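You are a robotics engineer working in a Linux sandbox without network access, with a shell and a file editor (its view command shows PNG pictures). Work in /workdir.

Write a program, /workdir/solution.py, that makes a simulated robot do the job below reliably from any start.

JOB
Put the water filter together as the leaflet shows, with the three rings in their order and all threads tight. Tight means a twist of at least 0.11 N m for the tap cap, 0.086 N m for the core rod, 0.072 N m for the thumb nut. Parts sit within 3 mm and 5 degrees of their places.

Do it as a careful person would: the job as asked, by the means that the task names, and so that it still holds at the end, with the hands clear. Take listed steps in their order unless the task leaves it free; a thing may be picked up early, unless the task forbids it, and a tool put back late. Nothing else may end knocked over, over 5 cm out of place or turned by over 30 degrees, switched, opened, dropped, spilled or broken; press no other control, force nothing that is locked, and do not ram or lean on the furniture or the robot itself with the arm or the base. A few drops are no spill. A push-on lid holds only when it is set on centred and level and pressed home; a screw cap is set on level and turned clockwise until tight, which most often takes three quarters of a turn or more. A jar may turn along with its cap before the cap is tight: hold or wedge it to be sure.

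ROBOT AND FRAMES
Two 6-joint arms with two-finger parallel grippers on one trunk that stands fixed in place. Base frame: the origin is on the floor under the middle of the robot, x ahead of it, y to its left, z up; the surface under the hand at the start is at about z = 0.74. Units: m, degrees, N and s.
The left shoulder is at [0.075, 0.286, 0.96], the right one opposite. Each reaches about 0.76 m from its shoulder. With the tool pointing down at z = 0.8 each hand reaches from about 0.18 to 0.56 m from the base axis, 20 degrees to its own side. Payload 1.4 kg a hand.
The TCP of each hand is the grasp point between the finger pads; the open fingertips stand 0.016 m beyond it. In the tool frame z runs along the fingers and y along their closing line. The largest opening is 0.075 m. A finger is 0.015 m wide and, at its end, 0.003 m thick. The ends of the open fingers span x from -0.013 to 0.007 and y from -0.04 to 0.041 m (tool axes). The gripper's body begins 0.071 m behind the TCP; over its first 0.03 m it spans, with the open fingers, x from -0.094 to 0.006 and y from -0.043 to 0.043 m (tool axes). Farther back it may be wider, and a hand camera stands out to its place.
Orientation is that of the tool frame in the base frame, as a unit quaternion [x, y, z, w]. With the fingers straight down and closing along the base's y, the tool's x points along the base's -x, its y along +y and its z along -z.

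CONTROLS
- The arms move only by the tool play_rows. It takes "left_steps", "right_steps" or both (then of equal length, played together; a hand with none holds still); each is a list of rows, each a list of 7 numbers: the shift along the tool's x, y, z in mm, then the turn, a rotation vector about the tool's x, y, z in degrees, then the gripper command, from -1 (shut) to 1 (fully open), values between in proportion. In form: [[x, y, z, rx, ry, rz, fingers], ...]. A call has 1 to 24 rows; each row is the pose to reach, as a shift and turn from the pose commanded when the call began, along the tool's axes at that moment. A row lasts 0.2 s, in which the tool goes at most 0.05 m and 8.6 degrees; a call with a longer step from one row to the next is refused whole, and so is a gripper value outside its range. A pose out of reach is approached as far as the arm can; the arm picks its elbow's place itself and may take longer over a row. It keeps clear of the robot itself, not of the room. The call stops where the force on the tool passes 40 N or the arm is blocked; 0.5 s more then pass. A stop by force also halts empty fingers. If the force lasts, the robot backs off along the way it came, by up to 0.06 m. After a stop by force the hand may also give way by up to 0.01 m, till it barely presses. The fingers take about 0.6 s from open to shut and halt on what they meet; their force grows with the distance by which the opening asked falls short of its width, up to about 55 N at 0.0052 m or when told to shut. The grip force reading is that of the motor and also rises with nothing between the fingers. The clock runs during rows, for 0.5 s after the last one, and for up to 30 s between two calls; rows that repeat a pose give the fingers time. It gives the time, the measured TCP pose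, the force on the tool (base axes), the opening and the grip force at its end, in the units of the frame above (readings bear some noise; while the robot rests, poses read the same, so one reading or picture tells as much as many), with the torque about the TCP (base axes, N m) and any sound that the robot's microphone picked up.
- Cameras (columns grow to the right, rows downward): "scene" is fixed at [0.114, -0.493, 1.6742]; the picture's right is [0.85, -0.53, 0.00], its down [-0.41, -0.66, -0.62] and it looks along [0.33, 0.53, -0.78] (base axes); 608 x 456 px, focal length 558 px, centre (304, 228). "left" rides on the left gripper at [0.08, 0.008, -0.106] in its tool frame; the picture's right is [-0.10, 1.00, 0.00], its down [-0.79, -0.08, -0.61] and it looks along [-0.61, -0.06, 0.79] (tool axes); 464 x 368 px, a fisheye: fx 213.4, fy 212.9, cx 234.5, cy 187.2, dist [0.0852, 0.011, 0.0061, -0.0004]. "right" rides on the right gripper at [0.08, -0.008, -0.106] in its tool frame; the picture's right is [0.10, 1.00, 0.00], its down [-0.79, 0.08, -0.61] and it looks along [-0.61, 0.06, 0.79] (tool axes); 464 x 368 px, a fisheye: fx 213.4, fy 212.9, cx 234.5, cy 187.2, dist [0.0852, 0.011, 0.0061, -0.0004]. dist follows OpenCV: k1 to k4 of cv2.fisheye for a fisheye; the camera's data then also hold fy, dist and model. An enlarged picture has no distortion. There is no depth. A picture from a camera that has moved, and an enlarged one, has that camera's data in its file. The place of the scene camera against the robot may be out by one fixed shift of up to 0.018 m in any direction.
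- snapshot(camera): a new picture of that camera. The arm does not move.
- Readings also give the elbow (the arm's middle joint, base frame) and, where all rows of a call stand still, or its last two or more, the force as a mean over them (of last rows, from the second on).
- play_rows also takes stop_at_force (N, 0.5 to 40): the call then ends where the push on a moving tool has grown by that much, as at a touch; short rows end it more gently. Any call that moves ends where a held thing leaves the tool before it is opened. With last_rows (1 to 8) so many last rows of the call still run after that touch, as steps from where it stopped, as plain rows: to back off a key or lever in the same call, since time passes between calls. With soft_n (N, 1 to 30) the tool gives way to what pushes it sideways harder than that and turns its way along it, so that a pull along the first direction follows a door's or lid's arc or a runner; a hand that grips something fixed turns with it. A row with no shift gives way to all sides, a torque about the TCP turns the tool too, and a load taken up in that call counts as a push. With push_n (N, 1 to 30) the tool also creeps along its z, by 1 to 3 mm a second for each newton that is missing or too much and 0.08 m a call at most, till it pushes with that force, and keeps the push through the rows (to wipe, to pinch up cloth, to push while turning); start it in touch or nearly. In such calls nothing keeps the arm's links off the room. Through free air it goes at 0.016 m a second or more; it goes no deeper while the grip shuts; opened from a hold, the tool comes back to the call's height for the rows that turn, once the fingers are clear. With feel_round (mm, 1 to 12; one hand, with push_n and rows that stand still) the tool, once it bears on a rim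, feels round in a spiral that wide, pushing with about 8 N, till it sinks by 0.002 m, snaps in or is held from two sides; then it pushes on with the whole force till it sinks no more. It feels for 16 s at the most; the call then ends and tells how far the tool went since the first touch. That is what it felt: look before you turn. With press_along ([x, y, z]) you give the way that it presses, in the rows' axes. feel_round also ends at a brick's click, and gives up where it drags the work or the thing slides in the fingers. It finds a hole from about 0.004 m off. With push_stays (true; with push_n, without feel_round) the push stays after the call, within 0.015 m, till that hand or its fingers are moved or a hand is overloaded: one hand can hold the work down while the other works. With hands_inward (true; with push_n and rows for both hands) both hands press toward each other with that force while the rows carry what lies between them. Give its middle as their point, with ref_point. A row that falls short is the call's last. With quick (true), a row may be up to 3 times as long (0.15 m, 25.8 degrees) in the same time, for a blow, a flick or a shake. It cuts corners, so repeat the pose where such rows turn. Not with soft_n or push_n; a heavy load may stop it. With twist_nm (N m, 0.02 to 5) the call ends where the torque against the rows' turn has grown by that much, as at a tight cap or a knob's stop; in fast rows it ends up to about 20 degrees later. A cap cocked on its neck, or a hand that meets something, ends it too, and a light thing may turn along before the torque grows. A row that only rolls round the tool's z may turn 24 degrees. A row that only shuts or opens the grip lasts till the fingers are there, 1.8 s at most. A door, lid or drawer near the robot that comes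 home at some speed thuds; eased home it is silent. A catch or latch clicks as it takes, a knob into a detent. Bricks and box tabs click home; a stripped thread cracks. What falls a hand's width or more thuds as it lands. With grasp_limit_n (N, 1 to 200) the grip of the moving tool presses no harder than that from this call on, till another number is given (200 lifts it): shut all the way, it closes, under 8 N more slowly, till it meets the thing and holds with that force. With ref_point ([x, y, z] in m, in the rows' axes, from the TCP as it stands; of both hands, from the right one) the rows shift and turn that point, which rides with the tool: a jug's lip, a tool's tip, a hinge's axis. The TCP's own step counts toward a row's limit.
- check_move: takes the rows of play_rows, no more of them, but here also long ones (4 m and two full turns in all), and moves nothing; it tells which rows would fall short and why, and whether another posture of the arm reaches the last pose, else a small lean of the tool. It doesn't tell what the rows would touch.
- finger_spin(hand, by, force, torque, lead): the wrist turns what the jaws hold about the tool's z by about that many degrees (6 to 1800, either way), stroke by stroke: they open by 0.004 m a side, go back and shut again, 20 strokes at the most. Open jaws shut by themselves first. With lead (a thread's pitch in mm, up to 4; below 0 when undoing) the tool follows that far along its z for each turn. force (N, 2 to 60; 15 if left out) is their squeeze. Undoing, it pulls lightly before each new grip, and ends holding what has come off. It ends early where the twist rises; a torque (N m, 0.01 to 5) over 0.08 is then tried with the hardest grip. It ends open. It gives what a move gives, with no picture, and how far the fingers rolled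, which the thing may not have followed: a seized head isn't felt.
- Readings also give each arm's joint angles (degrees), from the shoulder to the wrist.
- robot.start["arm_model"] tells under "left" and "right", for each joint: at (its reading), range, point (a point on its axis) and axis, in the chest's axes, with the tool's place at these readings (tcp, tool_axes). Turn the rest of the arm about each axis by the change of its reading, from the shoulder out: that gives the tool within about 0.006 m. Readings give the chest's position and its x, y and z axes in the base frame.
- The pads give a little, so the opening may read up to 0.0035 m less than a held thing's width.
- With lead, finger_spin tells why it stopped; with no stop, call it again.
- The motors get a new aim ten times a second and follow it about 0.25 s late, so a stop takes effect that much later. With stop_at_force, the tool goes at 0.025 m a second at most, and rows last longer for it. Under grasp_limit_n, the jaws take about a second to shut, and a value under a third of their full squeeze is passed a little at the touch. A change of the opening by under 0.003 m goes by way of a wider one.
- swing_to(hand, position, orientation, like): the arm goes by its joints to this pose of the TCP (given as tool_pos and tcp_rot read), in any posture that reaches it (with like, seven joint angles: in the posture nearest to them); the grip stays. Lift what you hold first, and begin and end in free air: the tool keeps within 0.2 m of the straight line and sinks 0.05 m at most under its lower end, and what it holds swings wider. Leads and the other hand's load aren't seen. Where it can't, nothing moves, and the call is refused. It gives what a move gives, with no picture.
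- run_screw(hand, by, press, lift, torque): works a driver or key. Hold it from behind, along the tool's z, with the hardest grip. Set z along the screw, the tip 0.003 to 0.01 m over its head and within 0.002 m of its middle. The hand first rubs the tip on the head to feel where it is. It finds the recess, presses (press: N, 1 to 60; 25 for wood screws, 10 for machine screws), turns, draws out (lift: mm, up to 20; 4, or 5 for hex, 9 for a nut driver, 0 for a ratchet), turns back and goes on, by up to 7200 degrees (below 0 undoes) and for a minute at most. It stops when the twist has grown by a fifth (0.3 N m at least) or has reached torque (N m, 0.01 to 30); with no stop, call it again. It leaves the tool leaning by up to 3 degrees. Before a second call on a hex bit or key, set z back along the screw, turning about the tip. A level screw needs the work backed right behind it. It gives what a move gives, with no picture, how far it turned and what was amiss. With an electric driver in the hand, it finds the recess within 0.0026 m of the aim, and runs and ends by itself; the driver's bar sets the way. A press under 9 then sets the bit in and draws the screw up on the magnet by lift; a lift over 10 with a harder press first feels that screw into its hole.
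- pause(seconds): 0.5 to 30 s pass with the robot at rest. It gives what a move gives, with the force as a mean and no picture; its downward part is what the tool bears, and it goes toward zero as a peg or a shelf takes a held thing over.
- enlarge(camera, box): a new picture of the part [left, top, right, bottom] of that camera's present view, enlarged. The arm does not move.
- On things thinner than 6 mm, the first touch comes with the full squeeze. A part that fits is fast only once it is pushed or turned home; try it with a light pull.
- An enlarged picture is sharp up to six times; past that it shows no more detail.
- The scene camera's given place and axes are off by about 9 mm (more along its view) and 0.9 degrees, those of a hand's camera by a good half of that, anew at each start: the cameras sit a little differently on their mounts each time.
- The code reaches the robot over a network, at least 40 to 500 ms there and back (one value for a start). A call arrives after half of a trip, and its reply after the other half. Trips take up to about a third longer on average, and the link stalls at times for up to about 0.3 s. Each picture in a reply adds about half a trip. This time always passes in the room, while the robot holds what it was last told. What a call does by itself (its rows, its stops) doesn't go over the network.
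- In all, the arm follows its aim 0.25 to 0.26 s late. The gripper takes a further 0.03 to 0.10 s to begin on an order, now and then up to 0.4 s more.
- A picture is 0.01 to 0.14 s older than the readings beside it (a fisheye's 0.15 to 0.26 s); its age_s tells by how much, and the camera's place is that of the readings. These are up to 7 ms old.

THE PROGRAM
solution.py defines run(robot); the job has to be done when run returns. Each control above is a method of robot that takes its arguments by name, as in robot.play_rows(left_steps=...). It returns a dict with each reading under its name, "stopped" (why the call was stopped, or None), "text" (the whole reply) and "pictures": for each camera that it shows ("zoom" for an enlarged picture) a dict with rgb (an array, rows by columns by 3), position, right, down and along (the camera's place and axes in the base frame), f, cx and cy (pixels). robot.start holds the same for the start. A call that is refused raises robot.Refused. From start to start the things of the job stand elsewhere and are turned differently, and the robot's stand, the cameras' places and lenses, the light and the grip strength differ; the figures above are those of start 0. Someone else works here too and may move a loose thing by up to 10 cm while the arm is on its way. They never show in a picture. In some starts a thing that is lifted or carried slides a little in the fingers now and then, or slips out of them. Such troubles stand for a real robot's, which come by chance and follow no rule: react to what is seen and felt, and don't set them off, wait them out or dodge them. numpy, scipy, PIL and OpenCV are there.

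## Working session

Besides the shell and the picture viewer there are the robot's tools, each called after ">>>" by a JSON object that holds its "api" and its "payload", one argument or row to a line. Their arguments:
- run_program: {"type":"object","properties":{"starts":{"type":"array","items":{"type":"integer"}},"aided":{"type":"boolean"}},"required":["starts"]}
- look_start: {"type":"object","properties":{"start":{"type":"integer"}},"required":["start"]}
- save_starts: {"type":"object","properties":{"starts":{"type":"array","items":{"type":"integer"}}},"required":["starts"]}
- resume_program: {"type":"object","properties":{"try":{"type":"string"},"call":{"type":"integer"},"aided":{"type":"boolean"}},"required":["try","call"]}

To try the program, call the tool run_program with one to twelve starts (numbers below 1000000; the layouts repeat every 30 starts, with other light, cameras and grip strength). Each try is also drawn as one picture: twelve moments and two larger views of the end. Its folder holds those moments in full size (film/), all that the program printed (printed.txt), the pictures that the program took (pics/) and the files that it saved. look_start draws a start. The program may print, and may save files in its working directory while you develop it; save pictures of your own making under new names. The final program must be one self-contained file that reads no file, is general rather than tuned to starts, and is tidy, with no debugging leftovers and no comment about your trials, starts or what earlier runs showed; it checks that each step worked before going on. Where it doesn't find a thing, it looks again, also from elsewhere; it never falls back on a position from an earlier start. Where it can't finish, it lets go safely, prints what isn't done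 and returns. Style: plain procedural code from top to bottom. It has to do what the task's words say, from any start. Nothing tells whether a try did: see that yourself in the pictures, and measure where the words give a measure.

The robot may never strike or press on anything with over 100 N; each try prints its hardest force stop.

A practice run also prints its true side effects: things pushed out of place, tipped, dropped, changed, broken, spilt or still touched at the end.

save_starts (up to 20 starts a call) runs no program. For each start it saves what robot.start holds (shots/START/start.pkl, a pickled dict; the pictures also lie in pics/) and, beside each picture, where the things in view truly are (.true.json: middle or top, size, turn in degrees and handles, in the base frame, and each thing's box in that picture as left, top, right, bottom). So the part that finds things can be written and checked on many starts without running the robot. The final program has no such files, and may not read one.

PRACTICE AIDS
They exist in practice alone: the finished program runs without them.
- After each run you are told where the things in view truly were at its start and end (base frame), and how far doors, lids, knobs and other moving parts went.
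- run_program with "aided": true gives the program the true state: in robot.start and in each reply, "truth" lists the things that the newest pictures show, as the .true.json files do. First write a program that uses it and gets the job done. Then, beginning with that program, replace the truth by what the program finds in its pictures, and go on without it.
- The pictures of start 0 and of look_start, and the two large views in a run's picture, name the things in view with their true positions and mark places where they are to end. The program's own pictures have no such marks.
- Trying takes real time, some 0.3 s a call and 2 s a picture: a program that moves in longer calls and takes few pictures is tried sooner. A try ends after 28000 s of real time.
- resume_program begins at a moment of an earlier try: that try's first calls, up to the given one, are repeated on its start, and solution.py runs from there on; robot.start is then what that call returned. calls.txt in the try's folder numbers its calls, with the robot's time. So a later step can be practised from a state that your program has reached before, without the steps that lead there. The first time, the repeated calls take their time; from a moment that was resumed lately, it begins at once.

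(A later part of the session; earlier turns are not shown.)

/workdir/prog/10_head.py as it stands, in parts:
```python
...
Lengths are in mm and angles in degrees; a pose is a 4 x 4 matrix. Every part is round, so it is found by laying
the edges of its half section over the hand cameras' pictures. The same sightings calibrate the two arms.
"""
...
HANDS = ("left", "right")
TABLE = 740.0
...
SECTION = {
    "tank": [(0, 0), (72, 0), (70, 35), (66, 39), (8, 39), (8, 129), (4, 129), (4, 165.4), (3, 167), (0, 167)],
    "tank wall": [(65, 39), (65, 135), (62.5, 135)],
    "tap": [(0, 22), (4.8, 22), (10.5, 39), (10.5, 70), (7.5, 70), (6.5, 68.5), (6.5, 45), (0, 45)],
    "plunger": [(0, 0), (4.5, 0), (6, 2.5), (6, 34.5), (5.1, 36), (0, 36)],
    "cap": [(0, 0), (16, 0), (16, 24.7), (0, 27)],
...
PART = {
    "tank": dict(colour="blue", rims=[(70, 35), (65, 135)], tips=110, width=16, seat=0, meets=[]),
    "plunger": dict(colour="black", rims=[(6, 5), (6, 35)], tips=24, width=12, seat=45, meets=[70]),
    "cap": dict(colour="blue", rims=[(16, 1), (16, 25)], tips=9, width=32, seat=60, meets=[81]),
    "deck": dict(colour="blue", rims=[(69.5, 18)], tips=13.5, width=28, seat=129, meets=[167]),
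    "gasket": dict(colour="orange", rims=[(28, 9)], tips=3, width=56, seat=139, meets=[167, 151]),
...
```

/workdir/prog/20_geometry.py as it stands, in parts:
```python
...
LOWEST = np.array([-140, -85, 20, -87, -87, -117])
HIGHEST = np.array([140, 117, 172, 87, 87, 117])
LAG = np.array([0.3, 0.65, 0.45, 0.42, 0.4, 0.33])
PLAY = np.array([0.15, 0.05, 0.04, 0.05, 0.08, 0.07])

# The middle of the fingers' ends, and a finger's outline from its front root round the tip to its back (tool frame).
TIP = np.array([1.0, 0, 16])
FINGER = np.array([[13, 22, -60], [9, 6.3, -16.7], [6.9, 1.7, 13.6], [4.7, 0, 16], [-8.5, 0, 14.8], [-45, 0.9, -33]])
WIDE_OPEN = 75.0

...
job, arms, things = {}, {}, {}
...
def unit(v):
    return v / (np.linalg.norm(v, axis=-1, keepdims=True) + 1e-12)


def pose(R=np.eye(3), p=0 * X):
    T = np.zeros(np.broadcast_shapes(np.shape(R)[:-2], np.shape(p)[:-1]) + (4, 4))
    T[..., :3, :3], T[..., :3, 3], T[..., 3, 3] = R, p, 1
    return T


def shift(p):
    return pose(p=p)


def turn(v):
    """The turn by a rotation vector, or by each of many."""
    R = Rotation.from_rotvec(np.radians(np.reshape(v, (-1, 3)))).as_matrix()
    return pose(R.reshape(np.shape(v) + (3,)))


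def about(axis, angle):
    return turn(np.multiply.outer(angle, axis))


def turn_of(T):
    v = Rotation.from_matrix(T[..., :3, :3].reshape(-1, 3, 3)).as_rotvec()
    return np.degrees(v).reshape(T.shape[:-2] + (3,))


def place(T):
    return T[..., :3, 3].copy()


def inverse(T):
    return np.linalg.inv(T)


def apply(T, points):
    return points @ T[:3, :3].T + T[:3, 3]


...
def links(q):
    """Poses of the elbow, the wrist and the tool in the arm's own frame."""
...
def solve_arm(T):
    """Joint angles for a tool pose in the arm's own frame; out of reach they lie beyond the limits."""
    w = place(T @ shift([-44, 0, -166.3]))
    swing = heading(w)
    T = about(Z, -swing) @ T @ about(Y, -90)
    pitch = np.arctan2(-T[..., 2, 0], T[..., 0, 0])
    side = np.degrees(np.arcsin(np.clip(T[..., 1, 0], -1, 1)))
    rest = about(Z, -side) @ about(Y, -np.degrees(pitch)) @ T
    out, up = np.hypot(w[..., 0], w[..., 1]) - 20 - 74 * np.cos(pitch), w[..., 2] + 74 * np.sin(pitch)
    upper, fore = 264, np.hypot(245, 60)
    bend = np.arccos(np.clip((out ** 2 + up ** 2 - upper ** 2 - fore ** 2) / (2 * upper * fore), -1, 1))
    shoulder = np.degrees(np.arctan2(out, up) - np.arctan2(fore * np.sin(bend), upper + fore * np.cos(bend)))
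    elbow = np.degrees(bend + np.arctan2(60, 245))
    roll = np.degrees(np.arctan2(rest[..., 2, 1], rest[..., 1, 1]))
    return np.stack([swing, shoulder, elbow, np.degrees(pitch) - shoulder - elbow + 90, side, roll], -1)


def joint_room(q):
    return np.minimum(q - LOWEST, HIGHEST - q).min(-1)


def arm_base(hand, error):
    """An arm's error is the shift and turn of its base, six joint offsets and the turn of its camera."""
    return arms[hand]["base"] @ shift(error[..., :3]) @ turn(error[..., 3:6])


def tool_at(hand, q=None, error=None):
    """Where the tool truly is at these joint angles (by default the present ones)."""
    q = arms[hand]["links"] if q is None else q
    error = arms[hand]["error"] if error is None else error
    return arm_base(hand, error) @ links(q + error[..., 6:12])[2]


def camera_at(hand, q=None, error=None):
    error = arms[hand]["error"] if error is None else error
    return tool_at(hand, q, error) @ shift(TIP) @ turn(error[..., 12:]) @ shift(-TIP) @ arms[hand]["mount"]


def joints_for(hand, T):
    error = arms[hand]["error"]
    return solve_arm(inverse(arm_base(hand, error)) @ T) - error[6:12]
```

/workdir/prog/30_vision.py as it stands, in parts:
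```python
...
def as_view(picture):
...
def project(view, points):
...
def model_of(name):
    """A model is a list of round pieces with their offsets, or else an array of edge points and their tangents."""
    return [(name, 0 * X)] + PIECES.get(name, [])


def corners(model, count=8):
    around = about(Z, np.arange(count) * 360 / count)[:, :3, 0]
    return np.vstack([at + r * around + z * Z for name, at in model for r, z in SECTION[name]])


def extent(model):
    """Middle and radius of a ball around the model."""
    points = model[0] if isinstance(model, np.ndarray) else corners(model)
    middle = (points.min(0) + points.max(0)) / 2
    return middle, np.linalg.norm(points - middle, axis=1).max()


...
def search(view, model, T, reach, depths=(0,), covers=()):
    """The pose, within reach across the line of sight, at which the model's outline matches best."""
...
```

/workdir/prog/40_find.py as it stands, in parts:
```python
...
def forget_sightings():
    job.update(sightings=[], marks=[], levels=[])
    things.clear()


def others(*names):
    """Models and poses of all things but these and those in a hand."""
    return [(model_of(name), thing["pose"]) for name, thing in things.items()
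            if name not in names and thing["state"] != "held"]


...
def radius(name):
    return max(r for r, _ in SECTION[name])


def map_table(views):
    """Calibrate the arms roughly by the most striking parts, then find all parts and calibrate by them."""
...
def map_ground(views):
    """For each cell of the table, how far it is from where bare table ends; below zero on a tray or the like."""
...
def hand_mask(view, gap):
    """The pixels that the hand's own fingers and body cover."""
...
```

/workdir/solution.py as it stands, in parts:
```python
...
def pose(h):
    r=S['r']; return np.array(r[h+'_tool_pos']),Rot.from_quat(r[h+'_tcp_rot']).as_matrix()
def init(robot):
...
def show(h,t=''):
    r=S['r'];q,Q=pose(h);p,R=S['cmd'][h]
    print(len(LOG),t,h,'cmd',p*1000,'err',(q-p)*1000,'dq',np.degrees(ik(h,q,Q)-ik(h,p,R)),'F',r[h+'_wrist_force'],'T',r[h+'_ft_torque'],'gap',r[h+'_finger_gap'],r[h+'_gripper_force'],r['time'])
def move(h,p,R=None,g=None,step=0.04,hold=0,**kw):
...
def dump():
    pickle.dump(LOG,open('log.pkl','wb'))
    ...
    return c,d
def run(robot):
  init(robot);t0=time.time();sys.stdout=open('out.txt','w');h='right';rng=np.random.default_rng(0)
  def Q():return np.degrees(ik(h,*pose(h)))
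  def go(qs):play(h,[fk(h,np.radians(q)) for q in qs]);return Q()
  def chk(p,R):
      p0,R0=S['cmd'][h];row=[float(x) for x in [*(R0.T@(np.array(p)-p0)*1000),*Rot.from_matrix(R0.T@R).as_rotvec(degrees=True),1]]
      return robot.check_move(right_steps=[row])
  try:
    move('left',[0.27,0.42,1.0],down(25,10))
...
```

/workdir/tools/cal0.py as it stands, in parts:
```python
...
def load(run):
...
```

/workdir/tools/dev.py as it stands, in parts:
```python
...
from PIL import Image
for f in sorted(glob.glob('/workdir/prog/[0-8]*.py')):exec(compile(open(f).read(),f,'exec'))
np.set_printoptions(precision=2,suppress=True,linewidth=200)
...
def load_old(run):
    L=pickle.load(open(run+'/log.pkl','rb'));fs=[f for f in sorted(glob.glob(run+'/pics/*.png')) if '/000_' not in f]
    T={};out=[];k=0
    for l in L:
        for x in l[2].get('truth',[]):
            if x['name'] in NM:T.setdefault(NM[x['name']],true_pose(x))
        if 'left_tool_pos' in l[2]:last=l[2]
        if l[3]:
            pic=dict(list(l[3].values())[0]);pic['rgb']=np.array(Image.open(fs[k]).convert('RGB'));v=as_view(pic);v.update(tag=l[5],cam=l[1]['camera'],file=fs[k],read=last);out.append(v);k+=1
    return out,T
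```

View /workdir/tmp/m.png

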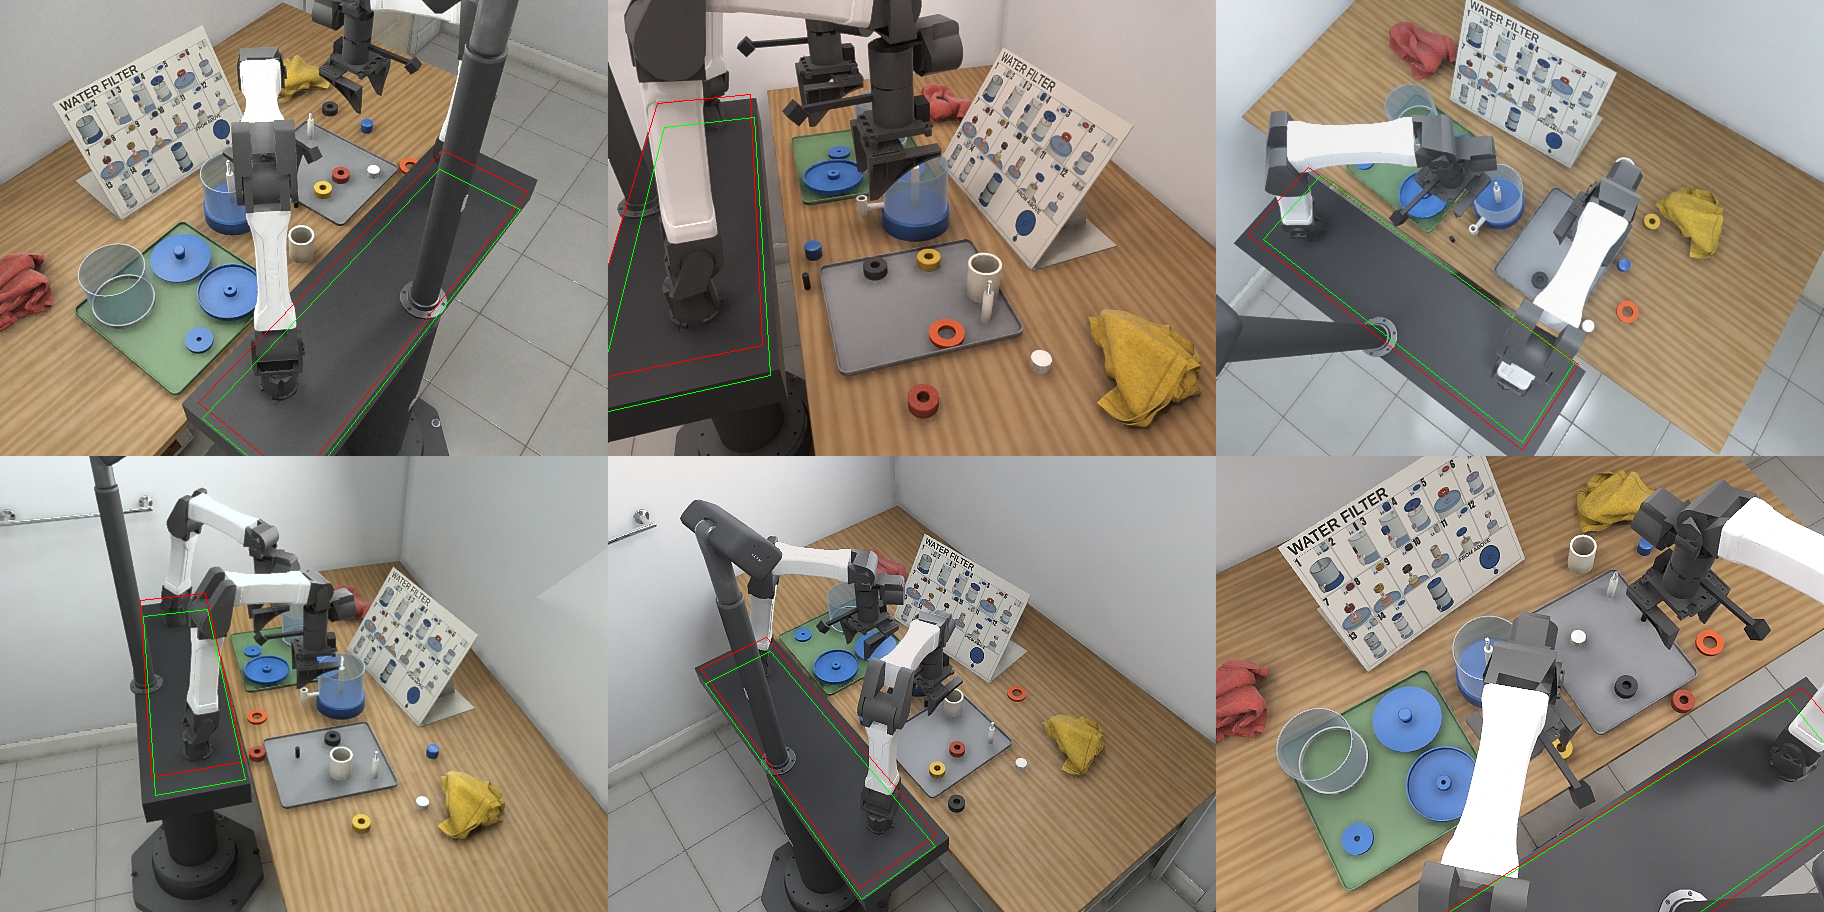

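```bash
cd /workdir && cat > prog/50_motion.py <<'EOF'


# ---------------------------------------------------------------- keeping clear

def hand_balls(gap):
    """Balls (x, y, z, radius) in the tool frame that fill the fingers, the gripper's body and its camera."""
    balls = []
    for z in (14, 8, 1, -8, -18, -30, -43, -58):
        r, back = np.interp(-z, [-16, 17, 60], [1.5, 4, 13]), np.interp(-z, [-16, 33, 60], [-6, -47, -88])
        for x in np.linspace(7 - r, back + r, int((7 - back) / (2 * r + 3)) + 1):
            balls += [(x, side * (gap / 2 + r), z, r) for side in (-1, 1)]
    balls += [(x, y, -86, 18) for x in (-10, -44, -78) for y in (-28, 0, 28)]
    balls += [(-44, 0, -120, 36), (-44, 0, -175, 68), (20, 0, -114, 9), (40, 0, -114, 9), (60, 0, -114, 9)]
    return np.array(balls + [(88, 0, -116, 20)])


def part_balls(name, T):
    """Small balls over the outside of a part."""
    model = model_of(name)
    points = corners(model, 16)
    walls = [points * [1, 1, 0] + z * Z for z in np.arange(15, points[:, 2].max(), 15)]
    outer = np.hypot(points[:, 0], points[:, 1]) > radius(name) - 0.1
    points = np.unique(np.vstack([points] + [wall[outer] for wall in walls]).round(), axis=0)
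    return np.c_[apply(T, points), np.ones(len(points))]


def gap_to(model, T, centres, radii):
    """For each ball, its distance from the model, taken as filled down to its underside; 40 at the most."""
    out = np.full(centres.shape[:-1], 40.0)
    radii = np.broadcast_to(radii, out.shape)
    middle, size = extent(model)
    near = np.linalg.norm(centres - apply(T, middle), axis=-1) - radii < size + 40
    points = apply(inverse(T), centres[near])
    for name, at in model:
        s, p = np.array(SECTION[name], float), points - at
        r, z = np.hypot(p[:, :1], p[:, 1:2]), p[:, 2:]
        side = np.abs(r - (s[1:, 0] + s[:-1, 0]) / 2) - np.abs(np.diff(s[:, 0])) / 2
        above = np.maximum(z - np.maximum(s[1:, 1], s[:-1, 1]), -z)
        out[near] = np.minimum(out[near], np.hypot(np.maximum(side, 0), np.maximum(above, 0)).min(1) - radii[near])
    return out


def clearance(hand, q, gap, obstacles, load=None):
    """For each set of joint angles, how far the hand, the forearm and the load stay from everything."""
    balls = hand_balls(gap) if load is None else np.vstack([hand_balls(gap), part_balls(*load)])
    error = arms[hand]["error"]
    elbow, wrist, tool = (arm_base(hand, error) @ T for T in links(q + error[6:12]))
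    centres = balls[:, :3] @ np.swapaxes(tool[..., :3, :3], -1, -2) + place(tool)[..., None, :]
    centres = np.concatenate([centres, np.linspace(place(elbow), place(wrist), 5, axis=-2)], -2)
    radii = np.r_[balls[:, 3], [40] * 5]
    least = np.where(radii > 5, centres[..., 2] - radii - TABLE - 8, 40)
    trunk = apply(inverse(arm_base(hand, error)), centres) + place(arms[hand]["base"])
    least = np.minimum(least, np.linalg.norm(np.maximum(trunk[..., ::2] - PLATFORM, 0), axis=-1) - radii)
    other = HANDS[hand == "left"]
    least = np.minimum(least, np.linalg.norm(centres - apply(tool_at(other), -100 * Z), axis=-1) - radii - 130)
    for model, T in obstacles:
        least = np.minimum(least, gap_to(model, T, centres, radii))
    return least.min(-1)


# ---------------------------------------------------------------- moving

def note_joints(hand, T):
    arm = arms[hand]
    arm["q"] = solve_arm(inverse(arm["base"]) @ T)
    arm["links"] = np.clip(arm.get("links", arm["q"]), arm["q"] - PLAY, arm["q"] + PLAY)


def read_pose(reply, hand):
    return pose(Rotation.from_quat(reply[hand + "_tcp_rot"]).as_matrix(), 1000 * np.array(reply[hand + "_tool_pos"]))


def note_reply(reply):
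    job["reply"] = {k: v for k, v in reply.items() if k != "pictures"}
    for hand in HANDS:
        note_joints(hand, read_pose(reply, hand))
        arms[hand]["gap"] = 1000 * reply[hand + "_finger_gap"]


def play(hand, aims, gaps=None, **options):
    """Send joint aims and finger openings as rows; False if the robot stopped short."""
    arm = arms[hand]
    gaps = np.broadcast_to(arm["opening"] if gaps is None else gaps, len(aims))
    for first in range(0, len(aims), 24):
        chunk, openings = np.array(aims[first:first + 24]), gaps[first:first + 24]
        steps = inverse(links(arm["aim"])[2]) @ links(chunk)[2]
        rows = np.c_[place(steps), turn_of(steps), np.clip(2 * openings / WIDE_OPEN - 1, -1, 1)]
        reply = job["robot"].play_rows(**{hand + "_steps": rows.tolist()}, **options)
        note_reply(reply)
        arm["aim"], arm["opening"] = chunk[-1], openings[-1]
        for aim in chunk:
            arm["trail"] = np.clip(arm["trail"], aim - LAG, aim + LAG)
        if reply["stopped"] or "out of reach" in reply["text"]:
            arm.update(aim=arm["q"], trail=arm["q"], adrift=True)
            return False
    return True


def wait(hand, rows, gap=None, **options):
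    return play(hand, [arms[hand]["aim"]] * rows, gap, **options)


def paced(way, mm, degrees, ease=0):
    """Joint angles along the way, so far apart at the most, the first and last few of them closer."""
    fine = np.vstack([np.linspace(a, b, 30) for a, b in zip(way, way[1:])])
    T = links(fine)[2]
    steps = inverse(T[:-1]) @ T[1:]
    size = np.maximum(np.linalg.norm(place(steps), axis=1) / mm, np.linalg.norm(turn_of(steps), axis=1) / degrees)
    gone = np.r_[0, np.cumsum(np.maximum(size, np.abs(np.diff(fine, axis=0)).max(1) / 1.5 / degrees) + 1e-9)]
    speed = np.convolve(np.ones(int(gone[-1]) + 1), np.ones(ease + 1))
    return np.array([np.interp(np.cumsum(speed) / speed.sum() * gone[-1], gone, joint) for joint in fine.T]).T


def find_way(hand, goal, gap):
    """Joint angles to go through, so that the hand and its load pass over everything."""
    arm, obstacles = arms[hand], others()
    start = arm["q"]
    ends = clearance(hand, np.array([start, goal]), gap, obstacles, arm["load"])
    ways = [[start, goal]]
    for level in TABLE + np.arange(100, 440, 55):
        up, over = (raised(hand, q, level) for q in (start, goal))
        ways += [[start, up, goal], [start, over, goal], [start, up, over, goal]]
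    best = (-np.inf, None)
    for way in ways:
        q = paced(way, 12, 5)
        tips = place(tool_at(hand, np.vstack([start, q])))
        near_ends = [end - 2 + 0.15 * np.linalg.norm(tips[1:] - tips[k], axis=1) for end, k in zip(ends, (0, -1))]
        spare = (clearance(hand, q, gap, obstacles, arm["load"]) - np.minimum(np.minimum(*near_ends), 28)).min()
        if spare >= 0:
            return way[1:]
        best = max(best, (spare, way), key=lambda pair: pair[0])
    log("   tight way", best[0], ends)  #DEV
    if best[0] < -12:
        raise RuntimeError("the hand has no clear way")
    return best[1][1:]


def raised(hand, q, level):
    """Joint angles with the tool lifted to that level, and drawn in or leant as far as the reach demands."""
    T = tool_at(hand, q)
    inward = unit((place(arms[hand]["base"]) - place(T)) * [1, 1, 0])
    options = joints_for(hand, shift(max(level - T[2, 3], 0) * Z + np.outer(np.arange(0, 300, 15), inward)) @ T)
    return np.clip(options[np.argmax(options[:, 2] > min(q[2], 40) - 1)], LOWEST + 1, HIGHEST - 1)


def travel(hand, T, gap=None):
    """Go to a tool pose through free air."""
    arm = arms[hand]
    gap = arm["opening"] if gap is None else gap
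    goal = np.clip(joints_for(hand, T), LOWEST, HIGHEST)
    way = [arm["aim"]] + find_way(hand, goal, max(gap, arm["gap"]))
    aims = paced(way, *((45, 10) if arm["load"] else (65, 15)), ease=2)
    if not play(hand, [*aims, goal], gap, quick=True):
        raise RuntimeError("the hand was stopped on its way")
    if arm.pop("adrift", False):
        aim = arm["base"] @ links(goal)[2]
        note_reply(job["robot"].swing_to(hand=hand, position=(place(aim) / 1000).tolist(),
                                         orientation=Rotation.from_matrix(aim[:3, :3]).as_quat().tolist()))


def between(start, end, mm=5.0, degrees=4.0):
    """Poses in even steps from start to end, with the fingertips on a straight line."""
    start, end = start @ shift(TIP), end @ shift(TIP)
    move, spin = place(end) - place(start), turn_of(inverse(start) @ end)
    count = int(max(np.linalg.norm(move) / mm, np.linalg.norm(spin) / degrees)) + 1
    share = np.arange(1, count + 1)[:, None] / count
    return shift(share * move) @ start @ turn(share * spin) @ shift(-TIP)


def aims_for(hand, poses, press=0.0):
    """Aims that lead the soft joints through these poses, pressing down with so many newtons."""
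    arm = arms[hand]
    path = joints_for(hand, np.array(poses))
    lead = [np.zeros(6)]
    for step in np.diff([arm["links"], *path], axis=0):
        lead.append(np.clip(lead[-1] + step / 0.07, -1, 1))
    heights = (tool_at(hand, path[:, None] + np.eye(7, 6)) @ shift(TIP))[..., 2, 3]
    push = np.reshape(press, (-1, 1)) * (heights[:, 6:] - heights[:, :6]) / STIFFNESS
    return np.clip(path + arm["droop"] + (LAG + PLAY) * np.array(lead[1:]) + push, LOWEST - 1, HIGHEST + 1)


def slide(hand, poses, gaps=None, press=0.0, **options):
    if not play(hand, aims_for(hand, poses, press), gaps, **options):
        raise RuntimeError("the hand was stopped")


def creep(hand, goal, tolerance, tries=4, mm=8.0):
    """Bring the tool to a pose near by, in free air, until the readings show it there."""
    arm = arms[hand]
    for _ in range(tries):
        arm["droop"] = arm["trail"] - arm["q"]
        miss = apply(tool_at(hand), TIP) - apply(goal, TIP)
        log("     creep", miss)  #DEV
        if np.linalg.norm(miss * [1, 1, 0.6]) < tolerance:
            return
        slide(hand, between(tool_at(hand), goal, mm))
    arm["droop"] = arm["trail"] - arm["q"]
    log("     creep end", apply(tool_at(hand), TIP) - apply(goal, TIP))  #DEV


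# ---------------------------------------------------------------- looking

def look(hand, points=None, box=None):
    """A picture from this hand at rest: the whole, or enlarged around these points or to this box."""
    arm = arms[hand]
    size = np.array(arm["lens"]["mask"].shape[::-1])
    if points is not None:
        uv = np.clip(project(dict(arm["lens"], pose=camera_at(hand)), points), 0, size)
        half = np.clip(np.ptp(uv, axis=0).max() / 2, 35, 130)
        middle = np.clip((uv.min(0) + uv.max(0)) / 2, half, size - half)
        box = np.r_[middle - half, middle + half]
    for _ in range(3):
        if box is None:
            view = as_view(job["robot"].snapshot(camera=hand)["pictures"][hand])
        else:
            view = as_view(job["robot"].enlarge(camera=hand, box=[int(edge) for edge in box])["pictures"]["zoom"])
        before = tool_at(hand, arm["q"])
        note_joints(hand, view["pose"] @ inverse(arm["given mount"]))
        if np.linalg.norm(place(tool_at(hand, arm["q"])) - place(before)) < 0.8:
            break
        log("     still moving", place(tool_at(hand, arm["q"])) - place(before))  #DEV
    view.update(hand=hand, q=arm["links"], pose=camera_at(hand))
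    view["mask"] = hand_mask(view, arm["gap"])
    return view


def around(name, T, margin):
    """Points that enclose a part with some room to spare."""
    points = corners(model_of(name))
    return apply(T, points + margin * unit(points - points.mean(0)))


def find_fingers(hand):
    """Find where the camera truly sits on the hand, from a picture of the open fingers."""
    arm = arms[hand]
    points, tangents = [], []
    for side in (-1, 1):
        line = (FINGER + arm["gap"] / 2 * Y) * [1, side, 1]
        for a, b, count in zip(line[1:], line[2:], (20, 2, 8, 30)):
            points.append(np.linspace(a, b, count + 2)[1:-1])
            tangents.append(np.tile(unit(b - a), (count, 1)))
    model = np.array([np.vstack(points), np.vstack(tangents)])
    view = look(hand, apply(tool_at(hand), model[0] * [1, 1.3, 1]))
    view.update(pose=arm["given mount"], mask=0 * view["mask"])
    T = search(view, model, np.eye(4), 16, np.arange(-28, 29, 4))
    T, score, _ = fit([view], model, T, (10, 0.01, 0.01), (3, 2, 1.5))
    log("  fingers", hand, place(T), round(score, 2))  #DEV
    if score > 0.5:
        arm["mount"] = inverse(T) @ arm["given mount"]
    return score > 0.5
EOF
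python - <<'EOF'
s=open('/workdir/prog/20_geometry.py').read()
s=s.replace('''PLAY = np.array([0.15, 0.05, 0.04, 0.05, 0.08, 0.07])
''','''PLAY = np.array([0.15, 0.05, 0.04, 0.05, 0.08, 0.07])
# Stiffness of the joints, from N m a radian to N mm a square degree.
STIFFNESS = np.array([80, 80, 80, 40, 10, 10]) * 1000 * np.radians(1) ** 2
# The upper front edge (x, z) of the platform that the arms stand on.
PLATFORM = np.array([160, 870])
''')
open('/workdir/prog/20_geometry.py','w').write(s)
EOF
cat > prog/60_survey.py <<'EOF'


def stance(hand, x, y, z, yaw, pitch):
    """A tool pose for the right hand, or its mirror image for the left; pitch leans the fingers outward."""
    side = 1 if hand == "right" else -1
    return shift([x, side * y, TABLE + z]) @ about(Z, side * yaw) @ about(Y, 180 - pitch)


def rest(hand):
    """Take this hand out of the other one's way."""
    T = stance(hand, *VIEWPOINTS[-1])
    if np.linalg.norm(place(tool_at(hand)) - place(T)) > 40:
        travel(hand, T)


def set_up(robot):
    job.clear()
    job.update(robot=robot, fitted=[])
    forget_sightings()
    chest = pose(np.array(robot.start["chest axes"]).T, 1000 * np.array(robot.start["chest position"]))
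    for hand, side in zip(HANDS, (1, -1)):
        lens = as_view(robot.start["pictures"][hand])
        mount = inverse(read_pose(robot.start, hand)) @ lens["pose"]
        arms[hand] = {"base": chest @ shift([60, 300 * side, 0]), "error": np.zeros(15), "lens": lens,
                      "given mount": mount, "mount": mount, "opening": WIDE_OPEN, "load": None, "droop": 0}
    note_reply(robot.start)
    for arm in arms.values():
        arm.update(aim=arm["q"], trail=arm["q"])


def survey():
    """Look over the table with both hands."""
    views = []
    first, second = sorted(HANDS, key=lambda hand: abs(tool_at(hand)[1, 3]))
    rest(second)
    for hand in (first, second):
        found = False
        for viewpoint in VIEWPOINTS:
            travel(hand, stance(hand, *viewpoint), WIDE_OPEN)
            found = found or find_fingers(hand)
            views += [look(hand), look(hand, box=(132, 20, 332, 220))]
        if not found:
            raise RuntimeError("a hand camera does not show its fingers")
    for view in views:
        view["pose"] = camera_at(view["hand"], view["q"])
        view["mask"] = hand_mask(view, WIDE_OPEN)
    keep("survey", views)  #DEV
    map_table(views)
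    map_ground(views)
EOF
cat >> prog/10_head.py <<'EOF'

# Where the right hand looks at the table from: x, y, height, yaw and pitch. It rests at the last one.
VIEWPOINTS = [(330, -120, 270, 50, 5), (480, -170, 270, 0, 25), (330, -230, 250, -30, 0),
              (510, -420, 240, 25, 22), (270, -420, 270, 30, 5)]
EOF
cat > prog/90_dev.py <<'EOF'


import pickle, sys, time, traceback, base64, zlib
np.set_printoptions(precision=1, suppress=True, linewidth=200)
NM={'tap plunger':'plunger','tap cap':'cap','thumb nut':'nut','core rod':'rod','mineral ring':'red ring','sand ring':'yellow ring','carbon ring':'black ring','gasket':'gasket','end plate':'plate','ceramic sleeve':'sleeve','filter deck':'deck','filter lid':'lid','upper tank':'upper tank','lower tank':'tank'}
DEV={'n':0,'truth':{},'f':None,'t':0,'k':0}
def true_pose(t):
    p=np.array(t['centre'])*1000;p[2]=t['foot_top_z'][0]*1000
    if t['name']=='lower tank':return shift(p)@about(Z,t['yaw']-90)@shift(-23*X)
    return shift(p)
def truly(n):
    t=DEV['truth'].get(n)
    if not t:return ''
    k=DEV['truth']['tank']
    return f"TRUE {n} {place(true_pose(t))} in tank {place(inverse(true_pose(k))@true_pose(t))} yaw {t['yaw']} tilt {t['tilt']} tankyaw {k['yaw']}"
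def log(*a):
    print(f"[{DEV['n']} {DEV['t']:.0f}]",*[round(float(x),2) if isinstance(x,(float,np.floating)) else x for x in a],file=DEV['f'],flush=True)
def state():
    return dict(job={k:v for k,v in job.items() if k!='robot'},arms={h:dict(a,lens=dict(a['lens'],rgb=None)) for h,a in arms.items()},things=things,truth=DEV['truth'],n=DEV['n'])
def keep(tag,views=(),**more):
    pickle.dump(dict(state(),views=[dict({k:x for k,x in v.items() if k not in('soft',)},rgb=cv2.imencode('.png',v['rgb'])[1],mask=cv2.imencode('.png',v['mask'])[1]) for v in views],**more),open(f"k{DEV['n']:04d}_{tag.replace(' ','_')}.pkl",'wb'))
class Spy:
    def __init__(s,r):s.r=r;s.start=r.start;s.Refused=r.Refused;s.see(r.start)
    def see(s,r):
        for t in r.get('truth',[]):
            if t['name'] in NM:DEV['truth'][NM[t['name']]]=t
        DEV['t']=r.get('time',DEV['t'])
    def __getattr__(s,name):
        def f(**kw):
            r=getattr(s.r,name)(**kw);DEV['n']+=1;s.see(r)
            ex=[l for l in r['text'].split('\n') if not l.startswith(('left_','right_','time','chest','taken','left joints','right joints')) and 'times; it' not in l]
            if (ex or r['stopped']) and name!='check_move':log('  ##',name,r['stopped'],ex)
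            return r
        return f
def run(robot):
    DEV['f']=open('out.txt','w');t0=time.time();robot=Spy(robot)
    try:
        if STATE:
            st=pickle.loads(zlib.decompress(base64.b64decode(STATE)));job.update(st['job'],robot=robot);arms.update(st['arms']);things.update(st['things']);DEV['n']=st['n'];DEV['truth']={**st['truth'],**DEV['truth']}
        experiment(robot)
    except Exception:
        log(traceback.format_exc());keep('crash')
    log('real',time.time()-t0,'cpu',time.process_time())
EOF
cat > tools/build.py <<'EOF'
# build.py EXP.py [state.pkl] -> dev solution.py ; build.py final -> clean solution.py
import sys,glob,pickle,zlib,base64
src=''.join(open(f).read() for f in sorted(glob.glob('/workdir/prog/[0-8]*.py')))
if sys.argv[1]=='final':
    src=''.join(l for l in src.splitlines(True) if not l.rstrip().endswith('#DEV'))
else:
    st=''
    if len(sys.argv)>2:
        d=pickle.load(open(sys.argv[2],'rb'));d.pop('views',None);st=base64.b64encode(zlib.compress(pickle.dumps(d))).decode();print('resume at call',d['n'])
    src=src.replace('def run(robot):','def run_job(robot):')+open('/workdir/prog/90_dev.py').read()+f'STATE={st!r}\n'+open(sys.argv[1]).read()
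compile(src,'s','exec');open('/workdir/solution.py','w').write(src);print(len(src.splitlines()),'lines')
EOF
mkdir -p exp; cat > exp/survey.py <<'EOF'
def experiment(robot):
    set_up(robot);survey();keep('mapped')
    for h in HANDS:log(h,arms[h]['error'])
    for n in PART:log(n,place(things[n]['pose'])-place(true_pose(DEV['truth'][n])) if n in things else 'MISSING')
    h='right'
    for z in (900,890,880,870,860,850):
        T=inverse(arms[h]['base']@links(arms[h]['aim'])[2])@shift([140,-100,z+16])@about(Z,60)@about(Y,180)
        log(z,robot.check_move(right_steps=[np.r_[place(T),turn_of(T),1].tolist()])['text'][:60])
EOF
python tools/build.py exp/survey.py; cat > tmp/t.py <<'EOF'
import sys;sys.path.insert(0,'tools')
from dev import *
class R:start=pickle.load(open('shots/2/start.pkl','rb'))
set_up(R)
for v in VIEWPOINTS:q=joints_for('right',stance('right',*v));print(q,joint_room(q));t=time.time();print(len(paced([arms['right']['q']]+find_way('right',q,75),65,15,2)),time.time()-t)
print(len(hand_balls(50)))
EOF
python tmp/t.py
```

```text
986 lines
[ 35.    17.06  77.38  80.73   1.29 -14.92] 6.270968180639741
9 0.006255626678466797
[18.42 25.36 67.33 63.45 -7.68 16.82] 23.553788986408733
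9 0.005782127380371094
[ 8.81  8.63 93.02 78.35  0.   38.84] 8.650286194462225
7 0.005697727203369141
[-16.73  37.66  54.08  71.47  14.43 -39.57] 15.52696876034797
7 0.005621671676635742
[-24.16  -3.56 100.51  80.12   4.05 -54.04] 6.883336030623852
5 0.005648612976074219
75
```

>>> {"api": "run_program", "payload": {
  "starts": [1,2,4,5,12,15],
  "aided": true
}}

```text
start 1: the program ran to its end; ended at 64 s after 40 calls; force stops 0; side effects: none; picture: runs/008_start1/film.png
truly, at the start (base frame, m): lower tank middle [0.443, -0.014, 0.823], turned -90.0 degrees; tap plunger middle [0.361, -0.118, 0.758], turned -94.0 degrees; filter deck middle [0.31, 0.167, 0.755], turned -90.0 degrees; gasket middle [0.217, -0.402, 0.744], turned 109.0 degrees; mineral ring middle [0.333, -0.26, 0.754], turned 123.0 degrees; sand ring middle [0.337, -0.192, 0.754], turned -2.0 degrees; carbon ring middle [0.512, -0.455, 0.75], turned -121.0 degrees; ceramic sleeve middle [0.263, -0.016, 0.772], turned 59.0 degrees; end plate middle [0.282, 0.29, 0.748], turned -32.0 degrees; upper tank middle [0.472, 0.321, 0.803], turned -82.0 degrees; filter lid middle [0.46, 0.167, 0.762], turned -90.0 degrees; tap cap middle [0.389, -0.455, 0.753], turned 169.0 degrees; core rod middle [0.485, -0.333, 0.787], turned 90.0 degrees; thumb nut middle [0.277, -0.321, 0.754], turned -91.0 degrees; grey tray middle [0.385, -0.255, 0.746], turned -90.0 degrees; green tray middle [0.385, 0.245, 0.746], turned -90.0 degrees
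truly, at the end (base frame, m): lower tank middle [0.443, -0.014, 0.823], turned -90.0 degrees; tap plunger middle [0.361, -0.118, 0.758], turned -94.0 degrees; filter deck middle [0.31, 0.167, 0.755], turned -90.0 degrees; gasket middle [0.217, -0.402, 0.744], turned 109.0 degrees; mineral ring middle [0.333, -0.26, 0.754], turned 123.0 degrees; sand ring middle [0.337, -0.192, 0.754], turned -2.0 degrees; carbon ring middle [0.512, -0.455, 0.75], turned -121.0 degrees; ceramic sleeve middle [0.263, -0.016, 0.772], turned 59.0 degrees; end plate middle [0.282, 0.29, 0.748], turned -32.0 degrees; upper tank middle [0.472, 0.321, 0.803], turned -82.0 degrees; filter lid middle [0.46, 0.167, 0.762], turned -90.0 degrees; tap cap middle [0.389, -0.455, 0.753], turned 169.0 degrees; core rod middle [0.485, -0.333, 0.787], turned 90.0 degrees; thumb nut middle [0.277, -0.321, 0.754], turned -91.0 degrees; green tray middle [0.385, 0.245, 0.746], turned -90.0 degrees; grey tray middle [0.385, -0.255, 0.746], turned -90.0 degrees

start 2: the program ran to its end; ended at 61 s after 45 calls; force stops 0; side effects: none; picture: runs/008_start2/film.png
truly, at the start (base frame, m): lower tank middle [0.484, 0.064, 0.823], turned -92.0 degrees; tap plunger middle [0.351, 0.14, 0.758], turned -87.0 degrees; filter deck middle [0.43, 0.27, 0.755], turned -93.0 degrees; gasket middle [0.529, -0.241, 0.748], turned -170.0 degrees; mineral ring middle [0.361, -0.06, 0.754], turned 93.0 degrees; sand ring middle [0.448, -0.151, 0.754], turned 140.0 degrees; carbon ring middle [0.605, -0.366, 0.75], turned 79.0 degrees; ceramic sleeve middle [0.598, -0.061, 0.776], turned -14.0 degrees; end plate middle [0.399, 0.444, 0.748], turned 68.0 degrees; upper tank middle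 [0.544, 0.422, 0.803], turned 86.0 degrees; filter lid middle [0.58, 0.262, 0.762], turned -93.0 degrees; tap cap middle [0.673, -0.336, 0.753], turned -101.0 degrees; core rod middle [0.585, -0.233, 0.787], turned 90.0 degrees; thumb nut middle [0.337, 0.041, 0.75], turned -126.0 degrees; green tray middle [0.509, 0.344, 0.746], turned -93.0 degrees
truly, at the end (base frame, m): lower tank middle [0.484, 0.064, 0.823], turned -92.0 degrees; tap plunger middle [0.351, 0.14, 0.758], turned -87.0 degrees; filter deck middle [0.43, 0.27, 0.755], turned -93.0 degrees; gasket middle [0.529, -0.241, 0.748], turned -170.0 degrees; mineral ring middle [0.361, -0.06, 0.754], turned 93.0 degrees; sand ring middle [0.448, -0.151, 0.754], turned 140.0 degrees; carbon ring middle [0.605, -0.366, 0.75], turned 79.0 degrees; ceramic sleeve middle [0.598, -0.061, 0.776], turned -14.0 degrees; end plate middle [0.399, 0.444, 0.748], turned 68.0 degrees; upper tank middle [0.544, 0.422, 0.803], turned 86.0 degrees; filter lid middle [0.58, 0.262, 0.762], turned -93.0 degrees; tap cap middle [0.673, -0.336, 0.753], turned -101.0 degrees; core rod middle [0.585, -0.233, 0.787], turned 90.0 degrees; thumb nut middle [0.337, 0.041, 0.75], turned -126.0 degrees; green tray middle [0.509, 0.344, 0.746], turned -93.0 degrees; grey tray middle [0.485, -0.155, 0.746], turned -90.0 degrees

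start 4: the program ran to its end; ended at 77 s after 44 calls; force stops 0; side effects: none; picture: runs/008_start4/film.png
truly, at the start (base frame, m): lower tank middle [0.427, -0.028, 0.823], turned -95.0 degrees; tap plunger middle [0.21, -0.174, 0.758], turned 86.0 degrees; filter deck middle [0.31, 0.167, 0.755], turned -90.0 degrees; gasket middle [0.412, -0.348, 0.748], turned 69.0 degrees; mineral ring middle [0.341, -0.455, 0.75], turned 163.0 degrees; sand ring middle [0.435, -0.175, 0.754], turned -164.0 degrees; carbon ring middle [0.335, -0.17, 0.754], turned 28.0 degrees; ceramic sleeve middle [0.504, -0.27, 0.776], turned -171.0 degrees; end plate middle [0.341, 0.288, 0.748], turned 173.0 degrees; upper tank middle [0.46, 0.323, 0.803], turned -90.0 degrees; filter lid middle [0.46, 0.167, 0.762], turned -90.0 degrees; tap cap middle [0.233, -0.085, 0.753], turned -102.0 degrees; core rod middle [0.485, -0.333, 0.787], turned 90.0 degrees; thumb nut middle [0.53, -0.439, 0.75], turned -153.0 degrees; grey tray middle [0.385, -0.255, 0.746], turned -90.0 degrees; green tray middle [0.385, 0.245, 0.746], turned -90.0 degrees
truly, at the end (base frame, m): lower tank middle [0.427, -0.028, 0.823], turned -95.0 degrees; tap plunger middle [0.21, -0.174, 0.758], turned 86.0 degrees; filter deck middle [0.31, 0.167, 0.755], turned -90.0 degrees; gasket middle [0.412, -0.348, 0.748], turned 69.0 degrees; mineral ring middle [0.341, -0.455, 0.75], turned 163.0 degrees; sand ring middle [0.435, -0.175, 0.754], turned -164.0 degrees; carbon ring middle [0.335, -0.17, 0.754], turned 28.0 degrees; ceramic sleeve middle [0.504, -0.27, 0.776], turned -171.0 degrees; end plate middle [0.341, 0.288, 0.748], turned 173.0 degrees; upper tank middle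 [0.46, 0.323, 0.803], turned -90.0 degrees; filter lid middle [0.46, 0.167, 0.762], turned -90.0 degrees; tap cap middle [0.233, -0.085, 0.753], turned -102.0 degrees; core rod middle [0.485, -0.333, 0.787], turned 90.0 degrees; thumb nut middle [0.53, -0.439, 0.75], turned -153.0 degrees; grey tray middle [0.385, -0.255, 0.746], turned -90.0 degrees; green tray middle [0.385, 0.245, 0.746], turned -90.0 degrees

start 5: the program ran to its end; ended at 69 s after 45 calls; force stops 0; side effects: none; picture: runs/008_start5/film.png
truly, at the start (base frame, m): lower tank middle [0.455, -0.029, 0.823], turned 84.0 degrees; tap plunger middle [0.247, -0.169, 0.762], turned -177.0 degrees; filter deck middle [0.297, 0.189, 0.756], turned -170.0 degrees; gasket middle [0.328, -0.336, 0.748], turned -48.0 degrees; mineral ring middle [0.574, -0.349, 0.75], turned 150.0 degrees; sand ring middle [0.442, -0.432, 0.75], turned 166.0 degrees; carbon ring middle [0.248, -0.04, 0.75], turned 157.0 degrees; ceramic sleeve middle [0.25, 0.039, 0.772], turned -96.0 degrees; end plate middle [0.305, 0.325, 0.748], turned -90.0 degrees; upper tank middle [0.461, 0.323, 0.803], turned -90.0 degrees; filter lid middle [0.46, 0.167, 0.762], turned -90.0 degrees; tap cap middle [0.486, -0.257, 0.757], turned -147.0 degrees; core rod middle [0.485, -0.333, 0.787], turned 90.0 degrees; thumb nut middle [0.252, -0.436, 0.75], turned 95.0 degrees; grey tray middle [0.385, -0.255, 0.746], turned -90.0 degrees; green tray middle [0.385, 0.245, 0.746], turned -90.0 degrees
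truly, at the end (base frame, m): lower tank middle [0.455, -0.029, 0.823], turned 84.0 degrees; tap plunger middle [0.247, -0.169, 0.762], turned -177.0 degrees; filter deck middle [0.297, 0.189, 0.756], turned -170.0 degrees; gasket middle [0.328, -0.336, 0.748], turned -48.0 degrees; mineral ring middle [0.574, -0.349, 0.75], turned 150.0 degrees; sand ring middle [0.442, -0.432, 0.75], turned 166.0 degrees; carbon ring middle [0.248, -0.04, 0.75], turned 157.0 degrees; ceramic sleeve middle [0.25, 0.039, 0.772], turned -96.0 degrees; end plate middle [0.305, 0.325, 0.748], turned -90.0 degrees; upper tank middle [0.461, 0.323, 0.803], turned -90.0 degrees; filter lid middle [0.46, 0.167, 0.762], turned -90.0 degrees; tap cap middle [0.486, -0.257, 0.757], turned -147.0 degrees; core rod middle [0.485, -0.333, 0.787], turned 90.0 degrees; thumb nut middle [0.252, -0.436, 0.75], turned 95.0 degrees; grey tray middle [0.385, -0.255, 0.746], turned -90.0 degrees; green tray middle [0.385, 0.245, 0.746], turned -90.0 degrees

start 12: the program ran to its end; ended at 62 s after 41 calls; force stops 0; side effects: none; picture: runs/008_start12/film.png
truly, at the start (base frame, m): lower tank middle [0.472, 0.038, 0.823], turned -94.0 degrees; tap plunger middle [0.22, 0.055, 0.758], turned -9.0 degrees; filter deck middle [0.31, 0.217, 0.755], turned -90.0 degrees; gasket middle [0.327, -0.293, 0.748], turned 139.0 degrees; mineral ring middle [0.419, -0.267, 0.754], turned 177.0 degrees; sand ring middle [0.275, 0.057, 0.75], turned 88.0 degrees; carbon ring middle [0.271, -0.116, 0.754], turned 62.0 degrees; ceramic sleeve middle [0.521, -0.372, 0.772], turned 96.0 degrees; end plate middle [0.262, 0.348, 0.748], turned 139.0 degrees; upper tank middle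 [0.46, 0.373, 0.803], turned -90.0 degrees; filter lid middle [0.46, 0.217, 0.762], turned -90.0 degrees; tap cap middle [0.484, -0.21, 0.757], turned 159.0 degrees; core rod middle [0.485, -0.283, 0.787], turned 90.0 degrees; thumb nut middle [0.562, -0.254, 0.75], turned 11.0 degrees; grey tray middle [0.385, -0.205, 0.746], turned -90.0 degrees; green tray middle [0.385, 0.295, 0.746], turned -90.0 degrees
truly, at the end (base frame, m): lower tank middle [0.472, 0.038, 0.823], turned -94.0 degrees; tap plunger middle [0.22, 0.055, 0.758], turned -9.0 degrees; filter deck middle [0.31, 0.217, 0.755], turned -90.0 degrees; gasket middle [0.327, -0.293, 0.748], turned 139.0 degrees; mineral ring middle [0.419, -0.267, 0.754], turned 177.0 degrees; sand ring middle [0.275, 0.057, 0.75], turned 88.0 degrees; carbon ring middle [0.271, -0.116, 0.754], turned 62.0 degrees; ceramic sleeve middle [0.521, -0.372, 0.772], turned 96.0 degrees; end plate middle [0.262, 0.348, 0.748], turned 139.0 degrees; upper tank middle [0.46, 0.373, 0.803], turned -90.0 degrees; filter lid middle [0.46, 0.217, 0.762], turned -90.0 degrees; tap cap middle [0.484, -0.21, 0.757], turned 159.0 degrees; core rod middle [0.485, -0.283, 0.787], turned 90.0 degrees; thumb nut middle [0.562, -0.254, 0.75], turned 11.0 degrees; green tray middle [0.385, 0.295, 0.746], turned -90.0 degrees; grey tray middle [0.385, -0.205, 0.746], turned -90.0 degrees

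start 15: the program ran to its end; ended at 63 s after 40 calls; force stops 0; side effects: none; picture: runs/008_start15/film.png
truly, at the start (base frame, m): lower tank middle [0.464, -0.078, 0.823], turned -92.0 degrees; tap plunger middle [0.313, -0.267, 0.762], turned -112.0 degrees; filter deck middle [0.31, 0.117, 0.755], turned -90.0 degrees; gasket middle [0.24, -0.081, 0.744], turned -106.0 degrees; mineral ring middle [0.212, -0.233, 0.75], turned 149.0 degrees; sand ring middle [0.403, -0.524, 0.75], turned -113.0 degrees; carbon ring middle [0.419, -0.23, 0.754], turned -128.0 degrees; ceramic sleeve middle [0.406, -0.348, 0.776], turned 75.0 degrees; end plate middle [0.287, 0.237, 0.748], turned -173.0 degrees; upper tank middle [0.46, 0.273, 0.803], turned -90.0 degrees; filter lid middle [0.476, 0.1, 0.763], turned 5.0 degrees; tap cap middle [0.66, -0.344, 0.753], turned -24.0 degrees; core rod middle [0.485, -0.383, 0.787], turned 90.0 degrees; thumb nut middle [0.565, -0.501, 0.75], turned -96.0 degrees; grey tray middle [0.385, -0.305, 0.746], turned -90.0 degrees; green tray middle [0.385, 0.195, 0.746], turned -90.0 degrees
truly, at the end (base frame, m): lower tank middle [0.464, -0.078, 0.823], turned -92.0 degrees; tap plunger middle [0.313, -0.267, 0.762], turned -112.0 degrees; filter deck middle [0.31, 0.117, 0.755], turned -90.0 degrees; gasket middle [0.24, -0.081, 0.744], turned -106.0 degrees; mineral ring middle [0.212, -0.233, 0.75], turned 149.0 degrees; sand ring middle [0.403, -0.524, 0.75], turned -113.0 degrees; carbon ring middle [0.419, -0.23, 0.754], turned -128.0 degrees; ceramic sleeve middle [0.406, -0.348, 0.776], turned 75.0 degrees; end plate middle [0.287, 0.237, 0.748], turned -173.0 degrees; upper tank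 middle [0.46, 0.273, 0.803], turned -90.0 degrees; filter lid middle [0.476, 0.1, 0.763], turned 5.0 degrees; tap cap middle [0.66, -0.344, 0.753], turned -24.0 degrees; core rod middle [0.485, -0.383, 0.787], turned 90.0 degrees; thumb nut middle [0.565, -0.501, 0.75], turned -96.0 degrees; grey tray middle [0.385, -0.305, 0.746], turned -90.0 degrees; green tray middle [0.385, 0.195, 0.746], turned -90.0 degrees
```

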